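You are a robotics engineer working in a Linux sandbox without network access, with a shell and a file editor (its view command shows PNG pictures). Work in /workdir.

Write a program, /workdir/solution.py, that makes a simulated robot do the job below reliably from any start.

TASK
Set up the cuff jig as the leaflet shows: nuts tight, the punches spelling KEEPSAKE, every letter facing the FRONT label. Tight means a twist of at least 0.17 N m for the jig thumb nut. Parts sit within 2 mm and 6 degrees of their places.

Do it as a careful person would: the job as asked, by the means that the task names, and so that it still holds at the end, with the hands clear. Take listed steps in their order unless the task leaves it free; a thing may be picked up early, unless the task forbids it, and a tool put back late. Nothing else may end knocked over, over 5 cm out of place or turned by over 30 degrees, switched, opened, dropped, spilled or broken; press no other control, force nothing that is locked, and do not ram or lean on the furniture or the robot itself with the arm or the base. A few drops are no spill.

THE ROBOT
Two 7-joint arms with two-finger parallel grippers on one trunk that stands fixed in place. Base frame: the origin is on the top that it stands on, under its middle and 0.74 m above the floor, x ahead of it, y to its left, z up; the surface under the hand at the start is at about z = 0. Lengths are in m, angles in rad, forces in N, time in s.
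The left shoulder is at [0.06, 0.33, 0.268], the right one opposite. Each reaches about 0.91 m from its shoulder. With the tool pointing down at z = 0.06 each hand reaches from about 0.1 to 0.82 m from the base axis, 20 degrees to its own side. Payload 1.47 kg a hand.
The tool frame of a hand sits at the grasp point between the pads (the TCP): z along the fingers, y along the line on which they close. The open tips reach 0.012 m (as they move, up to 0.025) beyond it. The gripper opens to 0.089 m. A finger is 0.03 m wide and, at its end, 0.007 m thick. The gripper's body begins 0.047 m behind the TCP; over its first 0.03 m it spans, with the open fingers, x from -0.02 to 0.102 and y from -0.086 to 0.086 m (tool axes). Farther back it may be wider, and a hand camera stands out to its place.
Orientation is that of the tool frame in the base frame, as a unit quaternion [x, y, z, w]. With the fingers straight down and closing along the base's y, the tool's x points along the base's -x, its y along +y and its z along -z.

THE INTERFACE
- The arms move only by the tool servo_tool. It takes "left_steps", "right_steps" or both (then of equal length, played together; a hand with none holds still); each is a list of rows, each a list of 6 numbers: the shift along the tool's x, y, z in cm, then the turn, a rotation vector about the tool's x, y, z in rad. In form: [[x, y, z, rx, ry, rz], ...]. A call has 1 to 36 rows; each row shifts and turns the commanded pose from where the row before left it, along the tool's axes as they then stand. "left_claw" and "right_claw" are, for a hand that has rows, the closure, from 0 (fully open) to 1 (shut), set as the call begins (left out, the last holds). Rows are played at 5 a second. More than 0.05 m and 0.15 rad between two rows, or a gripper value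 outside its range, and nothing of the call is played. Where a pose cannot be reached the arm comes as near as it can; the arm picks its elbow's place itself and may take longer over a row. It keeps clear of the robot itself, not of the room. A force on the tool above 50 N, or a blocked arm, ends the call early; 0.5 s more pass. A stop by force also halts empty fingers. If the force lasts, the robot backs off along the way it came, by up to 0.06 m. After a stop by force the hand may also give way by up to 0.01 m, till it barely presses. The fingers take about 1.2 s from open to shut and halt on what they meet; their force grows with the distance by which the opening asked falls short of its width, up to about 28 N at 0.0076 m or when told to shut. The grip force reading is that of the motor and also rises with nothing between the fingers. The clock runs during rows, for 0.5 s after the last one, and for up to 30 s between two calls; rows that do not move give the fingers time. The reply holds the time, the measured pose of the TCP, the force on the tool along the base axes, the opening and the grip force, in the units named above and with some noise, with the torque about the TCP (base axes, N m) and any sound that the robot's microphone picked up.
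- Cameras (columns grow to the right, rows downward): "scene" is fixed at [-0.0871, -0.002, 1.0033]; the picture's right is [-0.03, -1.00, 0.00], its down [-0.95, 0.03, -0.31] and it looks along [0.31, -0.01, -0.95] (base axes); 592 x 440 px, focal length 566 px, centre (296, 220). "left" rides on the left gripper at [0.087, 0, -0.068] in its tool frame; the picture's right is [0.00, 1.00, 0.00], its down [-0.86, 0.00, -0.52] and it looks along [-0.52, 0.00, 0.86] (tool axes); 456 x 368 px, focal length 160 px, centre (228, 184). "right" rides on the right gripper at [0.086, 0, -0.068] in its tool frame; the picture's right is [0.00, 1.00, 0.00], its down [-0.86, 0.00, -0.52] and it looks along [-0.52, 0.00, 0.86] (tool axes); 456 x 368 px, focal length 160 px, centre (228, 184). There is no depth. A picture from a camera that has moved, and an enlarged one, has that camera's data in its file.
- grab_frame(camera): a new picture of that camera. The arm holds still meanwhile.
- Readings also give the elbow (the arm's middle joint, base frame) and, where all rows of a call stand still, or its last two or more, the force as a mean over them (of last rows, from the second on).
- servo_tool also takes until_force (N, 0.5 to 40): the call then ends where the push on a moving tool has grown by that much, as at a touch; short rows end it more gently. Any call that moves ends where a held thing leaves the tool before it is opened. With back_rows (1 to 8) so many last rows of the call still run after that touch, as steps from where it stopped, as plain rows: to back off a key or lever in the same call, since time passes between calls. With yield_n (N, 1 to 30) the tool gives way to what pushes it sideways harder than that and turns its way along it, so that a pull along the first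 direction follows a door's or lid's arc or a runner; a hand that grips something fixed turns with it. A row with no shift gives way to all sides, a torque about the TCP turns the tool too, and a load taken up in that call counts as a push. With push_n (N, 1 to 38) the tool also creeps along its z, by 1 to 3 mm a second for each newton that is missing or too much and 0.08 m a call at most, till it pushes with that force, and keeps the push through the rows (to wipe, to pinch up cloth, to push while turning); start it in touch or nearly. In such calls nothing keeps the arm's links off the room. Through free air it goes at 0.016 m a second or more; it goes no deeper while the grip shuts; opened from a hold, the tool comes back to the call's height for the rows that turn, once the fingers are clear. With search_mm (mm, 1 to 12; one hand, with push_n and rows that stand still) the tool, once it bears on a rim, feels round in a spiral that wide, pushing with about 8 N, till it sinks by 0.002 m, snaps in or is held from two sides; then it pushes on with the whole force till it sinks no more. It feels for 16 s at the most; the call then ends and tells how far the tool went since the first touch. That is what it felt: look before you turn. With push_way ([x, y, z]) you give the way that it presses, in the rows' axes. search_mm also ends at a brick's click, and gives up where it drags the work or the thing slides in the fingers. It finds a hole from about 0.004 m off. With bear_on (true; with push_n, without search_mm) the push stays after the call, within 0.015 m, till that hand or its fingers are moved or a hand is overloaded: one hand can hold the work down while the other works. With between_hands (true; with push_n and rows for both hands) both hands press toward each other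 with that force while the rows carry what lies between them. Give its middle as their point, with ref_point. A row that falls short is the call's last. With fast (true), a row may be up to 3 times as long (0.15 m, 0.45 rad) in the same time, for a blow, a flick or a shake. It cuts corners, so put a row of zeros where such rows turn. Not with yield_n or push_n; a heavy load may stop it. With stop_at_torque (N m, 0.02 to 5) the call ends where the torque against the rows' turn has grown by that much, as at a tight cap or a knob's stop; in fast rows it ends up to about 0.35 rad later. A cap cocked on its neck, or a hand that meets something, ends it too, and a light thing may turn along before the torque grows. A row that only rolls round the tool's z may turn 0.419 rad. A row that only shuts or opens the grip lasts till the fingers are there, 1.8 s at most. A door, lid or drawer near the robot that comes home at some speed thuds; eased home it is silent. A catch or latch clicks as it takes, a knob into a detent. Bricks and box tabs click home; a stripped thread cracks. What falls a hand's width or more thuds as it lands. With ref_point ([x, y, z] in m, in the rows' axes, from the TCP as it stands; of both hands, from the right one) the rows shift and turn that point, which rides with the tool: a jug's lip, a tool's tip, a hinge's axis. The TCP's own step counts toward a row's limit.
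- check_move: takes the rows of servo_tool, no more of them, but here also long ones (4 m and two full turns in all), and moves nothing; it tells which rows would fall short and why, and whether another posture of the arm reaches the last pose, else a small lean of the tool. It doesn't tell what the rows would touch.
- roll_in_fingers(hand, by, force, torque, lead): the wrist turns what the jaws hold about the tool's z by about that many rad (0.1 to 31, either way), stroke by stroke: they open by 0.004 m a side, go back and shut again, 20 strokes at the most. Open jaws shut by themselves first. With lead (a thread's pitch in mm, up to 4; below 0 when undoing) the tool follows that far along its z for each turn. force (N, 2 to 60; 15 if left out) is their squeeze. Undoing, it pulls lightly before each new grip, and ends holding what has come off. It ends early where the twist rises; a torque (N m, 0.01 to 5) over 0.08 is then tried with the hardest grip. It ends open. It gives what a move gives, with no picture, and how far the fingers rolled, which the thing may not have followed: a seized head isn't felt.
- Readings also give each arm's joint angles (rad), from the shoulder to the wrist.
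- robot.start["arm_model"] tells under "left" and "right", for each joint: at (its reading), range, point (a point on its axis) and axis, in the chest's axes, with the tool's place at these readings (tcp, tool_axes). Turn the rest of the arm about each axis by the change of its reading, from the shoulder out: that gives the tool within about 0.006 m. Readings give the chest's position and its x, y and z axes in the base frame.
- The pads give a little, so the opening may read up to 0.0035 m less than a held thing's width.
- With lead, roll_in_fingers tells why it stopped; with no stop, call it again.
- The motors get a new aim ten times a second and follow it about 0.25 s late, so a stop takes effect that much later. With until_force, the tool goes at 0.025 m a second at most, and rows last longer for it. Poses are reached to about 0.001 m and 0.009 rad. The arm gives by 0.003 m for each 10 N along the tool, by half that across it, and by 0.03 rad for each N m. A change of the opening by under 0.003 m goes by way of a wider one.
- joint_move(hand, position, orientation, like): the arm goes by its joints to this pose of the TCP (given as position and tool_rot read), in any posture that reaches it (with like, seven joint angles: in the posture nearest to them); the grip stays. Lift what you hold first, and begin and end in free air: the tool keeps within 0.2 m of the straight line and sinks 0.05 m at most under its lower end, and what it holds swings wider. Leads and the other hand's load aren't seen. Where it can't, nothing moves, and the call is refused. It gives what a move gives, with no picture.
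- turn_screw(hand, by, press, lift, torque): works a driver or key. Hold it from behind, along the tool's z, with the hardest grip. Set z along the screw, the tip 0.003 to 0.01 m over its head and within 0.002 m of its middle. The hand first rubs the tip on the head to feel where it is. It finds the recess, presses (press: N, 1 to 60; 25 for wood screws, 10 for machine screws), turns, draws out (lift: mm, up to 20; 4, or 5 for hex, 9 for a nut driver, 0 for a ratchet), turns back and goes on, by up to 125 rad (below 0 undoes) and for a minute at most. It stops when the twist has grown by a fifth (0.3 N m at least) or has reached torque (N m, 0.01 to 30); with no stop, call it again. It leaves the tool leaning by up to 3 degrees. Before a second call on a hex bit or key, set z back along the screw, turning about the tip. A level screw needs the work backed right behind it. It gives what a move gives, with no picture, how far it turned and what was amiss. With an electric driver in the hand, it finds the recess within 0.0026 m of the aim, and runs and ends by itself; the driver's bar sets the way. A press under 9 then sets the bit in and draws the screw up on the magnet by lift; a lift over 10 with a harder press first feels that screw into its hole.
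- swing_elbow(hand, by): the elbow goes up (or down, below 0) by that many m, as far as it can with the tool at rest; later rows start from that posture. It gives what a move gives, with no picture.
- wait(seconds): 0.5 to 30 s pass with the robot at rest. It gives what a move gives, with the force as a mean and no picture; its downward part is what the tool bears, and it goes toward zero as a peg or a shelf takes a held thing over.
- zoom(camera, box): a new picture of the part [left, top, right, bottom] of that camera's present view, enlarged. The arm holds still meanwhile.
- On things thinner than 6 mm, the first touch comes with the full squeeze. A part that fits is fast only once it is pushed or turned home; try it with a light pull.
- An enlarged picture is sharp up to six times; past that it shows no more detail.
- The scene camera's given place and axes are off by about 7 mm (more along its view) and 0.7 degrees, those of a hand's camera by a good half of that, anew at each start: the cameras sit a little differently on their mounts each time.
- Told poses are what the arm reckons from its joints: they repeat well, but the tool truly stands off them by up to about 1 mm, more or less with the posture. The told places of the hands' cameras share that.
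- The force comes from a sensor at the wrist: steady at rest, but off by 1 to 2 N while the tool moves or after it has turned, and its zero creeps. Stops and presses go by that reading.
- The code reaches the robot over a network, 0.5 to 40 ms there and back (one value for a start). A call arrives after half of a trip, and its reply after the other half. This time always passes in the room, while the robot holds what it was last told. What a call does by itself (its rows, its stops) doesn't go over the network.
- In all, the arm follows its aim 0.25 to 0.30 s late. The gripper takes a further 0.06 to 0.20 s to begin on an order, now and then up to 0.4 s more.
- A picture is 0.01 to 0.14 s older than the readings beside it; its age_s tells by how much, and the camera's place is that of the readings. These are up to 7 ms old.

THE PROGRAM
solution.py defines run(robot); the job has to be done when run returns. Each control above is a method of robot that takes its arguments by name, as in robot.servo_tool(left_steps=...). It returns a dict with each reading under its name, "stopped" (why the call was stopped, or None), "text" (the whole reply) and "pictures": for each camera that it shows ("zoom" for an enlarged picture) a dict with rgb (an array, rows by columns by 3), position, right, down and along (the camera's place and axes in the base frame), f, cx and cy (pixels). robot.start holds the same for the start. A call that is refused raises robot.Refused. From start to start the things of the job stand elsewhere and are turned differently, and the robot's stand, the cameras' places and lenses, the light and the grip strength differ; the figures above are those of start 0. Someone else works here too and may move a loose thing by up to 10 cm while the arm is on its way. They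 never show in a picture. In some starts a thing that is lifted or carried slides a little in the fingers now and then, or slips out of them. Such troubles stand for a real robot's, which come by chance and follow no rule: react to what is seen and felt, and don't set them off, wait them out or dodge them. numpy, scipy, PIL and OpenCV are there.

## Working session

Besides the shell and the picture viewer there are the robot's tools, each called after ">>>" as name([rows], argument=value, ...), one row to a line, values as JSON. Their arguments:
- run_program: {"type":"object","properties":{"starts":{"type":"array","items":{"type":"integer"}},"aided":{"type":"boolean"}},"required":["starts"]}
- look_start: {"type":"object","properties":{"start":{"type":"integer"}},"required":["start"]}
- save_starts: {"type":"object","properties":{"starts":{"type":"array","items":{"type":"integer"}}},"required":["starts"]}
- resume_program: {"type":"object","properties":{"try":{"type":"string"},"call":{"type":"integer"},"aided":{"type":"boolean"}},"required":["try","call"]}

Start 0 reads:
t: 0.0
left_position: [0.4002, 0.2315, 0.3306]
left_tool_rot: [0.0, 1.0, 0.001, 0.0]
left_force: [0.0, 0.0, 0.0]
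left_torque: [0.0, 0.0, 0.0]
left_gripper_width: 0.0888
left_gripper_force: 0.1
left_joint angles: [0.417, -0.426, -0.108, 2.157, -0.045, 1.408, -2.815]
left_elbow: [-0.0049, 0.365, 0.556]
right_position: [0.3824, -0.0839, 0.3478]
right_tool_rot: [0.0, 1.0, 0.0, 0.0]
right_force: [0.0, 0.0, 0.0]
right_torque: [0.0, 0.0, 0.0]
right_gripper_width: 0.0888
right_gripper_force: 0.0
right_joint angles: [0.812, -0.248, -0.138, 1.955, -0.033, 1.433, -2.459]
right_elbow: [0.0501, -0.351, 0.5649]
chest position: [0.0001, 0.0, 0.2681]
chest axes: [[1.0, 0.0, 0.0], [0.0, 1.0, 0.0], [0.0, 0.0, 1.0]]
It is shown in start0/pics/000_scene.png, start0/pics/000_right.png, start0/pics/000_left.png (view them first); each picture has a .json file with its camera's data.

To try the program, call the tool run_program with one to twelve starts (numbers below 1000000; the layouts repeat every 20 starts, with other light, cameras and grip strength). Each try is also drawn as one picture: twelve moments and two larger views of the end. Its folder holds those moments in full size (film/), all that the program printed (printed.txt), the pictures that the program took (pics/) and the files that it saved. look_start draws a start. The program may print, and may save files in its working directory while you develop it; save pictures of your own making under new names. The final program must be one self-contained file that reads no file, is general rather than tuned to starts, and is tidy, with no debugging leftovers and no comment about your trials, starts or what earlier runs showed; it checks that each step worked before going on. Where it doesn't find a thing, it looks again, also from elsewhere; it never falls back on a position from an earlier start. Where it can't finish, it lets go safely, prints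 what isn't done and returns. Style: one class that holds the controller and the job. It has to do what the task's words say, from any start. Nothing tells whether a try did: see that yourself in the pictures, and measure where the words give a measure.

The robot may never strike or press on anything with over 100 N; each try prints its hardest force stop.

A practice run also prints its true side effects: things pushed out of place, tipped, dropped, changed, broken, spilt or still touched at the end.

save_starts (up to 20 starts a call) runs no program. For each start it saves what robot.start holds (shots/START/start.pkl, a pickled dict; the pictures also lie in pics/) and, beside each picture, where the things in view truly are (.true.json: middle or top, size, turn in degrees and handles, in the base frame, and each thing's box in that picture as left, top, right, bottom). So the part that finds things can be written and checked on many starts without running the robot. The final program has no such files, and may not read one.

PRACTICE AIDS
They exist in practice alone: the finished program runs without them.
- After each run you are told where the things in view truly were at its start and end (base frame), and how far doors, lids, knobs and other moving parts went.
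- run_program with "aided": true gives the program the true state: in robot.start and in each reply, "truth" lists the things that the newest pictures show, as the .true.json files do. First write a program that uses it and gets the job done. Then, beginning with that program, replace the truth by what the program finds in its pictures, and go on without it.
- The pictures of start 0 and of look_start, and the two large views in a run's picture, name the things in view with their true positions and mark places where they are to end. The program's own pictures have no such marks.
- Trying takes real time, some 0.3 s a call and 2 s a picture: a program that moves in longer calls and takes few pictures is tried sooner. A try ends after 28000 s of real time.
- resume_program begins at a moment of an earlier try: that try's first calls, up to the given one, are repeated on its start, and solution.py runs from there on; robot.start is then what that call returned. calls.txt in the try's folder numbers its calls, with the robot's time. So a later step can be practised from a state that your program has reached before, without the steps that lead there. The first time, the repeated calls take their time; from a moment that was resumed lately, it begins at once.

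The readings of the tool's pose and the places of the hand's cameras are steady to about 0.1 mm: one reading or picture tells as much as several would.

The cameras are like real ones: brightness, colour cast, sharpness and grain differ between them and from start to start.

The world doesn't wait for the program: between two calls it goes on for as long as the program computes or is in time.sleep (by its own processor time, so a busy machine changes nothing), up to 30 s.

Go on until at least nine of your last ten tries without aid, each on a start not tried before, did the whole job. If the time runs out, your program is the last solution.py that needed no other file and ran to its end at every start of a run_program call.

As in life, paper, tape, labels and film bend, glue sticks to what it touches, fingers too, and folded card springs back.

```bash
cd /workdir && ls -laR . | head -50 && cat start0/pics/*.json; nproc; free -g; python3 -c "import cv2, scipy, numpy; print(cv2.__version__, scipy.__version__, numpy.__version__)"
```

```text
.:
total 16
drwxr-xr-x  4 agent agent 4096 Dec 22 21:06 .
drwxr-xr-x 22 root  root  4096 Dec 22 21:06 ..
drwxr-xr-x  2 agent agent 4096 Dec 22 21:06 pics
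drwxr-xr-x  3 agent agent 4096 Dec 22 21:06 start0

./pics:
total 8
drwxr-xr-x 2 agent agent 4096 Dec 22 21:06 .
drwxr-xr-x 4 agent agent 4096 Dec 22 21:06 ..

./start0:
total 12
drwxr-xr-x 3 agent agent 4096 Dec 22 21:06 .
drwxr-xr-x 4 agent agent 4096 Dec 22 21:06 ..
drwxr-xr-x 2 agent agent 4096 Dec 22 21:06 pics

./start0/pics:
total 868
drwxr-xr-x 2 agent agent   4096 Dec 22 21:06 .
drwxr-xr-x 3 agent agent   4096 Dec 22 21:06 ..
-rw-r--r-- 1 agent agent    190 Jan  1  1970 000_left.json
-rw-r--r-- 1 agent agent 249834 Jan  1  1970 000_left.png
-rw-r--r-- 1 agent agent    198 Jan  1  1970 000_right.json
-rw-r--r-- 1 agent agent 249688 Jan  1  1970 000_right.png
-rw-r--r-- 1 agent agent    200 Jan  1  1970 000_scene.json
-rw-r--r-- 1 agent agent 365928 Jan  1  1970 000_scene.png
{"position": [0.3128, 0.2311, 0.3979], "right": [0.001, 1.0, 0.0008], "down": [0.856, -0.0014, 0.517], "along": [0.517, 0.0002, -0.856], "f": 159.6, "cx": 228.0, "cy": 184.0, "age_s": 0.119}{"position": [0.2955, -0.0839, 0.4148], "right": [0.0006, 1.0, -0.0003], "down": [0.8559, -0.0004, 0.5172], "along": [0.5172, -0.0005, -0.8559], "f": 159.6, "cx": 228.0, "cy": 184.0, "age_s": 0.106}{"position": [-0.0871, -0.002, 1.0033], "right": [-0.0275, -0.9996, 0.0], "down": [-0.9491, 0.0261, -0.3138], "along": [0.3137, -0.0086, -0.9495], "f": 565.9, "cx": 296.0, "cy": 220.0, "age_s": 0.131}2
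               total        used        free      shared  buff/cache   available
Mem:               3           0           3           0           0           3
Swap:              0           0           0
4.12.0 1.16.1 2.3.5
```

View /workdir/start0/pics/000_scene.png

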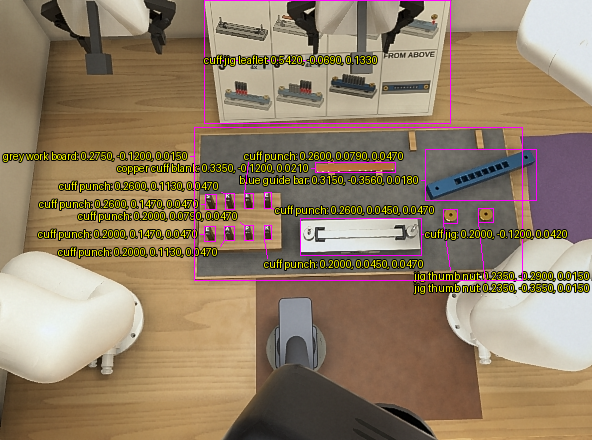

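View /workdir/start0/pics/000_right.png

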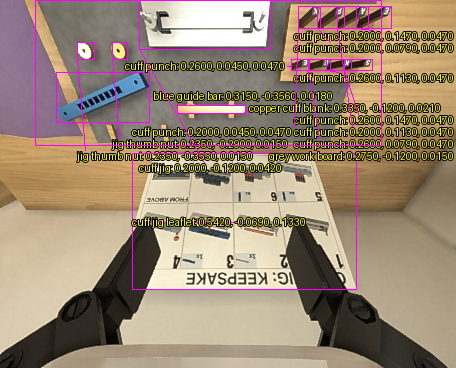

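View /workdir/start0/pics/000_left.png

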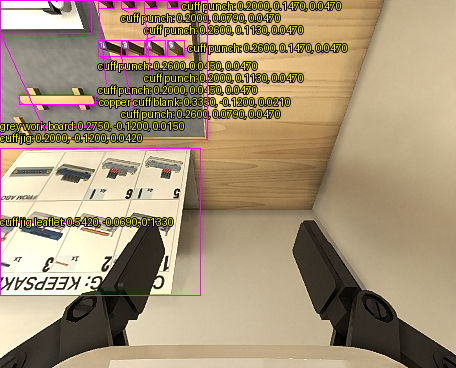

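>>> save_starts(starts=[0,1,2,3,4,5,6,7,8,9,10,11,12,13,14,15,16,17,18,19])

```text
shots/0: start.pkl, pics/000_scene.true.json, pics/000_right.true.json, pics/000_left.true.json
shots/1: start.pkl, pics/000_scene.true.json, pics/000_right.true.json, pics/000_left.true.json
shots/2: start.pkl, pics/000_scene.true.json, pics/000_right.true.json, pics/000_left.true.json
shots/3: start.pkl, pics/000_scene.true.json, pics/000_right.true.json, pics/000_left.true.json
shots/4: start.pkl, pics/000_scene.true.json, pics/000_right.true.json, pics/000_left.true.json
shots/5: start.pkl, pics/000_scene.true.json, pics/000_right.true.json, pics/000_left.true.json
shots/6: start.pkl, pics/000_scene.true.json, pics/000_right.true.json, pics/000_left.true.json
shots/7: start.pkl, pics/000_scene.true.json, pics/000_right.true.json, pics/000_left.true.json
shots/8: start.pkl, pics/000_scene.true.json, pics/000_right.true.json, pics/000_left.true.json
shots/9: start.pkl, pics/000_scene.true.json, pics/000_right.true.json, pics/000_left.true.json
shots/10: start.pkl, pics/000_scene.true.json, pics/000_right.true.json, pics/000_left.true.json
shots/11: start.pkl, pics/000_scene.true.json, pics/000_right.true.json, pics/000_left.true.json
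shots/12: start.pkl, pics/000_scene.true.json, pics/000_right.true.json, pics/000_left.true.json
shots/13: start.pkl, pics/000_scene.true.json, pics/000_right.true.json, pics/000_left.true.json
shots/14: start.pkl, pics/000_scene.true.json, pics/000_right.true.json, pics/000_left.true.json
shots/15: start.pkl, pics/000_scene.true.json, pics/000_right.true.json, pics/000_left.true.json
shots/16: start.pkl, pics/000_scene.true.json, pics/000_right.true.json, pics/000_left.true.json
shots/17: start.pkl, pics/000_scene.true.json, pics/000_right.true.json, pics/000_left.true.json
shots/18: start.pkl, pics/000_scene.true.json, pics/000_right.true.json, pics/000_left.true.json
shots/19: start.pkl, pics/000_scene.true.json, pics/000_right.true.json, pics/000_left.true.json
```

```bash
cd /workdir && ls -R shots/0; cat shots/0/pics/000_scene.true.json; python3 -c "
import pickle
d=pickle.load(open('shots/0/start.pkl','rb'))
for k,v in d.items():
    if k!='pictures': print(k,v)
    else:
        for c,p in v.items(): print(c,{a:(b if a!='rgb' else b.shape) for a,b in p.items()})
"
```

```text
shots/0:
pics
start.pkl

shots/0/pics:
000_left.json
000_left.png
000_left.true.json
000_right.json
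000_right.png
000_right.true.json
000_scene.json
000_scene.png
000_scene.true.json
{"time_s": 0.0, "things": [{"name": "copper cuff blank", "centre": [0.335, -0.12, 0.021], "size": [0.15, 0.016, 0.002], "yaw": -90.0, "tilt": 0, "foot_top_z": [0.02, 0.022], "box": [315, 162, 395, 172]}, {"name": "blue guide bar", "centre": [0.315, -0.356, 0.018], "size": [0.212, 0.026, 0.02], "yaw": -71.0, "tilt": 0, "foot_top_z": [0.008, 0.028], "box": [425, 149, 536, 200]}, {"name": "cuff punch", "centre": [0.26, 0.113, 0.047], "size": [0.01, 0.01, 0.07], "yaw": -90.0, "tilt": 0, "foot_top_z": [0.012, 0.082], "box": [225, 193, 234, 209]}, {"name": "cuff punch", "centre": [0.2, 0.147, 0.047], "size": [0.01, 0.01, 0.07], "yaw": -90.0, "tilt": 0, "foot_top_z": [0.012, 0.082], "box": [204, 226, 215, 241]}, {"name": "cuff punch", "centre": [0.26, 0.045, 0.047], "size": [0.01, 0.01, 0.07], "yaw": -90.0, "tilt": 0, "foot_top_z": [0.012, 0.082], "box": [264, 192, 271, 208]}, {"name": "cuff punch", "centre": [0.2, 0.079, 0.047], "size": [0.01, 0.01, 0.07], "yaw": -90.0, "tilt": 0, "foot_top_z": [0.012, 0.082], "box": [244, 225, 253, 240]}, {"name": "cuff punch", "centre": [0.26, 0.147, 0.047], "size": [0.01, 0.01, 0.07], "yaw": -90.0, "tilt": 0, "foot_top_z": [0.012, 0.082], "box": [205, 194, 216, 209]}, {"name": "cuff punch", "centre": [0.2, 0.113, 0.047], "size": [0.01, 0.01, 0.07], "yaw": -90.0, "tilt": 0, "foot_top_z": [0.012, 0.082], "box": [224, 226, 234, 240]}, {"name": "cuff punch", "centre": [0.2, 0.045, 0.047], "size": [0.01, 0.01, 0.07], "yaw": -90.0, "tilt": 0, "foot_top_z": [0.012, 0.082], "box": [264, 225, 271, 239]}, {"name": "cuff punch", "centre": [0.26, 0.079, 0.047], "size": [0.01, 0.01, 0.07], "yaw": -90.0, "tilt": 0, "foot_top_z": [0.012, 0.082], "box": [244, 193, 253, 208]},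 {"name": "jig thumb nut", "centre": [0.235, -0.29, 0.015], "size": [0.024, 0.023, 0.014], "yaw": -90.0, "tilt": 0, "foot_top_z": [0.008, 0.022], "box": [443, 209, 457, 223]}, {"name": "jig thumb nut", "centre": [0.235, -0.355, 0.015], "size": [0.024, 0.023, 0.014], "yaw": -90.0, "tilt": 0, "foot_top_z": [0.008, 0.022], "box": [478, 208, 493, 222]}, {"name": "cuff jig leaflet", "centre": [0.542, -0.069, 0.133], "size": [0.42, 0.193, 0.265], "yaw": -89.0, "tilt": 0, "foot_top_z": [0.0, 0.265], "box": [204, 0, 450, 123]}, {"name": "grey work board", "centre": [0.275, -0.12, 0.015], "size": [0.6, 0.29, 0.03], "yaw": -90.0, "tilt": 0, "foot_top_z": [0.0, 0.03], "box": [194, 127, 522, 280]}, {"name": "cuff jig", "centre": [0.2, -0.12, 0.042], "size": [0.216, 0.06, 0.067], "yaw": -90.0, "tilt": 0, "foot_top_z": [0.008, 0.075], "box": [300, 218, 421, 255]}]}stopped None
text t: 0.0
left_position: [0.4002, 0.2315, 0.3306]
left_tool_rot: [0.0, 1.0, 0.001, 0.0]
left_force: [0.0, 0.0, 0.0]
left_torque: [0.0, 0.0, 0.0]
left_gripper_width: 0.0888
left_gripper_force: 0.1
left_joint angles: [0.417, -0.426, -0.108, 2.157, -0.045, 1.408, -2.815]
left_elbow: [-0.0049, 0.365, 0.556]
right_position: [0.3824, -0.0839, 0.3478]
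right_tool_rot: [0.0, 1.0, 0.0, 0.0]
right_force: [0.0, 0.0, 0.0]
right_torque: [0.0, 0.0, 0.0]
right_gripper_width: 0.0888
right_gripper_force: 0.0
right_joint angles: [0.812, -0.248, -0.138, 1.955, -0.033, 1.433, -2.459]
right_elbow: [0.0501, -0.351, 0.5649]
chest position: [0.0001, 0.0, 0.2681]
chest axes: [[1.0, 0.0, 0.0], [0.0, 1.0, 0.0], [0.0, 0.0, 1.0]]
t 0.0
left_position [0.4002, 0.2315, 0.3306]
left_tool_rot [0.0, 1.0, 0.001, 0.0]
left_force [0.0, 0.0, 0.0]
left_torque [0.0, 0.0, 0.0]
left_gripper_width 0.0888
left_gripper_force 0.1
left_joint angles [0.417, -0.426, -0.108, 2.157, -0.045, 1.408, -2.815]
left_elbow [-0.0049, 0.365, 0.556]
right_position [0.3824, -0.0839, 0.3478]
right_tool_rot [0.0, 1.0, 0.0, 0.0]
right_force [0.0, 0.0, 0.0]
right_torque [0.0, 0.0, 0.0]
right_gripper_width 0.0888
right_gripper_force 0.0
right_joint angles [0.812, -0.248, -0.138, 1.955, -0.033, 1.433, -2.459]
right_elbow [0.0501, -0.351, 0.5649]
chest position [0.0001, 0.0, 0.2681]
chest axes [[1.0, 0.0, 0.0], [0.0, 1.0, 0.0], [0.0, 0.0, 1.0]]
scene {'position': array([-0.0871, -0.002 ,  1.0033]), 'right': array([-0.0275, -0.9996,  0.    ]), 'down': array([-0.9491,  0.0261, -0.3138]), 'along': array([ 0.3137, -0.0086, -0.9495]), 'f': 565.9, 'cx': 296.0, 'cy': 220.0, 'age_s': 0.131, 'rgb': (440, 592, 3)}
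right {'position': array([ 0.2955, -0.0839,  0.4148]), 'right': array([ 6.e-04,  1.e+00, -3.e-04]), 'down': array([ 8.559e-01, -4.000e-04,  5.172e-01]), 'along': array([ 5.172e-01, -5.000e-04, -8.559e-01]), 'f': 159.6, 'cx': 228.0, 'cy': 184.0, 'age_s': 0.106, 'rgb': (368, 456, 3)}
left {'position': array([0.3128, 0.2311, 0.3979]), 'right': array([1.e-03, 1.e+00, 8.e-04]), 'down': array([ 0.856 , -0.0014,  0.517 ]), 'along': array([ 5.17e-01,  2.00e-04, -8.56e-01]), 'f': 159.6, 'cx': 228.0, 'cy': 184.0, 'age_s': 0.119, 'rgb': (368, 456, 3)}
arm_model {'left': {'at': [0.41766, -0.42603, -0.10786, 2.15758, -0.04625, 1.40831, -2.81487], 'range': [[-3.05433, 3.05433], [-2.02458, 2.05949], [-3.05433, 3.05433], [-0.05236, 3.15905], [-3.05433, 3.05433], [-1.65806, 3.10669], [-3.05433, 3.05433]], 'point': [[0.06, 0.33, 0.0], [0.06, 0.33, 0.0], [-0.0507, 0.3791, 0.2669], [-0.0049, 0.365, 0.2884], [0.3282, 0.2558, 0.3093], [0.3282, 0.2558, 0.3093], [0.4001, 0.2315, 0.2123]], 'axis': [[0.0, 0.0, -1.0], [0.4057, 0.914, 0.0], [0.3777, -0.1676, -0.9106], [0.3138, 0.9485, -0.0445], [-0.9345, 0.3168, 0.1621], [0.3212, 0.947, 0.0011], [-0.0001, -0.0011, 1.0]], 'slides': [False, False, False, False, False, False, False], 'tcp': [0.4002, 0.2316, 0.0625], 'tool_axes': [[-1.0, 0.0002, -0.0001], [0.0002, 1.0, 0.0011], [0.0001, 0.0011, -1.0]]}, 'right': {'at': [0.81123, -0.24836, -0.13718, 1.95494, -0.03386, 1.43292, -2.45865], 'range': [[-3.05433, 3.05433], [-2.02458, 2.05949], [-3.05433, 3.05433], [-0.05236, 3.15905], [-3.05433, 3.05433], [-1.65806, 3.10669], [-3.05433, 3.05433]], 'point': [[0.06, -0.33, 0.0], [0.06, -0.33, 0.0], [0.0104, -0.3822, 0.284], [0.0503, -0.3506, 0.2968], [0.3234, -0.1319, 0.3265], [0.3234, -0.1319, 0.3265], [0.3824, -0.0839, 0.2295]], 'axis': [[0.0, 0.0, 1.0], [-0.7252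, 0.6886, 0.0], [-0.1693, -0.1783, 0.9693], [-0.627, 0.7783, 0.0336], [0.7684, 0.625, -0.1374], [-0.631, 0.7758, 0.0002], [-0.0001, 0.0001, -1.0]], 'slides': [False, False, False, False, False, False, False], 'tcp': [0.3823, -0.0839, 0.0797], 'tool_axes': [[-1.0, 0.0002, 0.0001], [0.0002, 1.0, 0.0001], [-0.0001, 0.0001, -1.0]]}}
```

```bash
cd /workdir && mkdir -p v && python3 -c "
import pickle,numpy as np
from PIL import Image
ims=[pickle.load(open(f'shots/{i}/start.pkl','rb'))['pictures']['scene']['rgb'] for i in range(20)]
for k in range(0,20,6):
    g=ims[k:k+6]
    while len(g)<6: g.append(g[0]*0)
    Image.fromarray(np.vstack([np.hstack(g[:3]),np.hstack(g[3:])])).save(f'v/m{k//6}.png')
"
```

```text
(no output)
```

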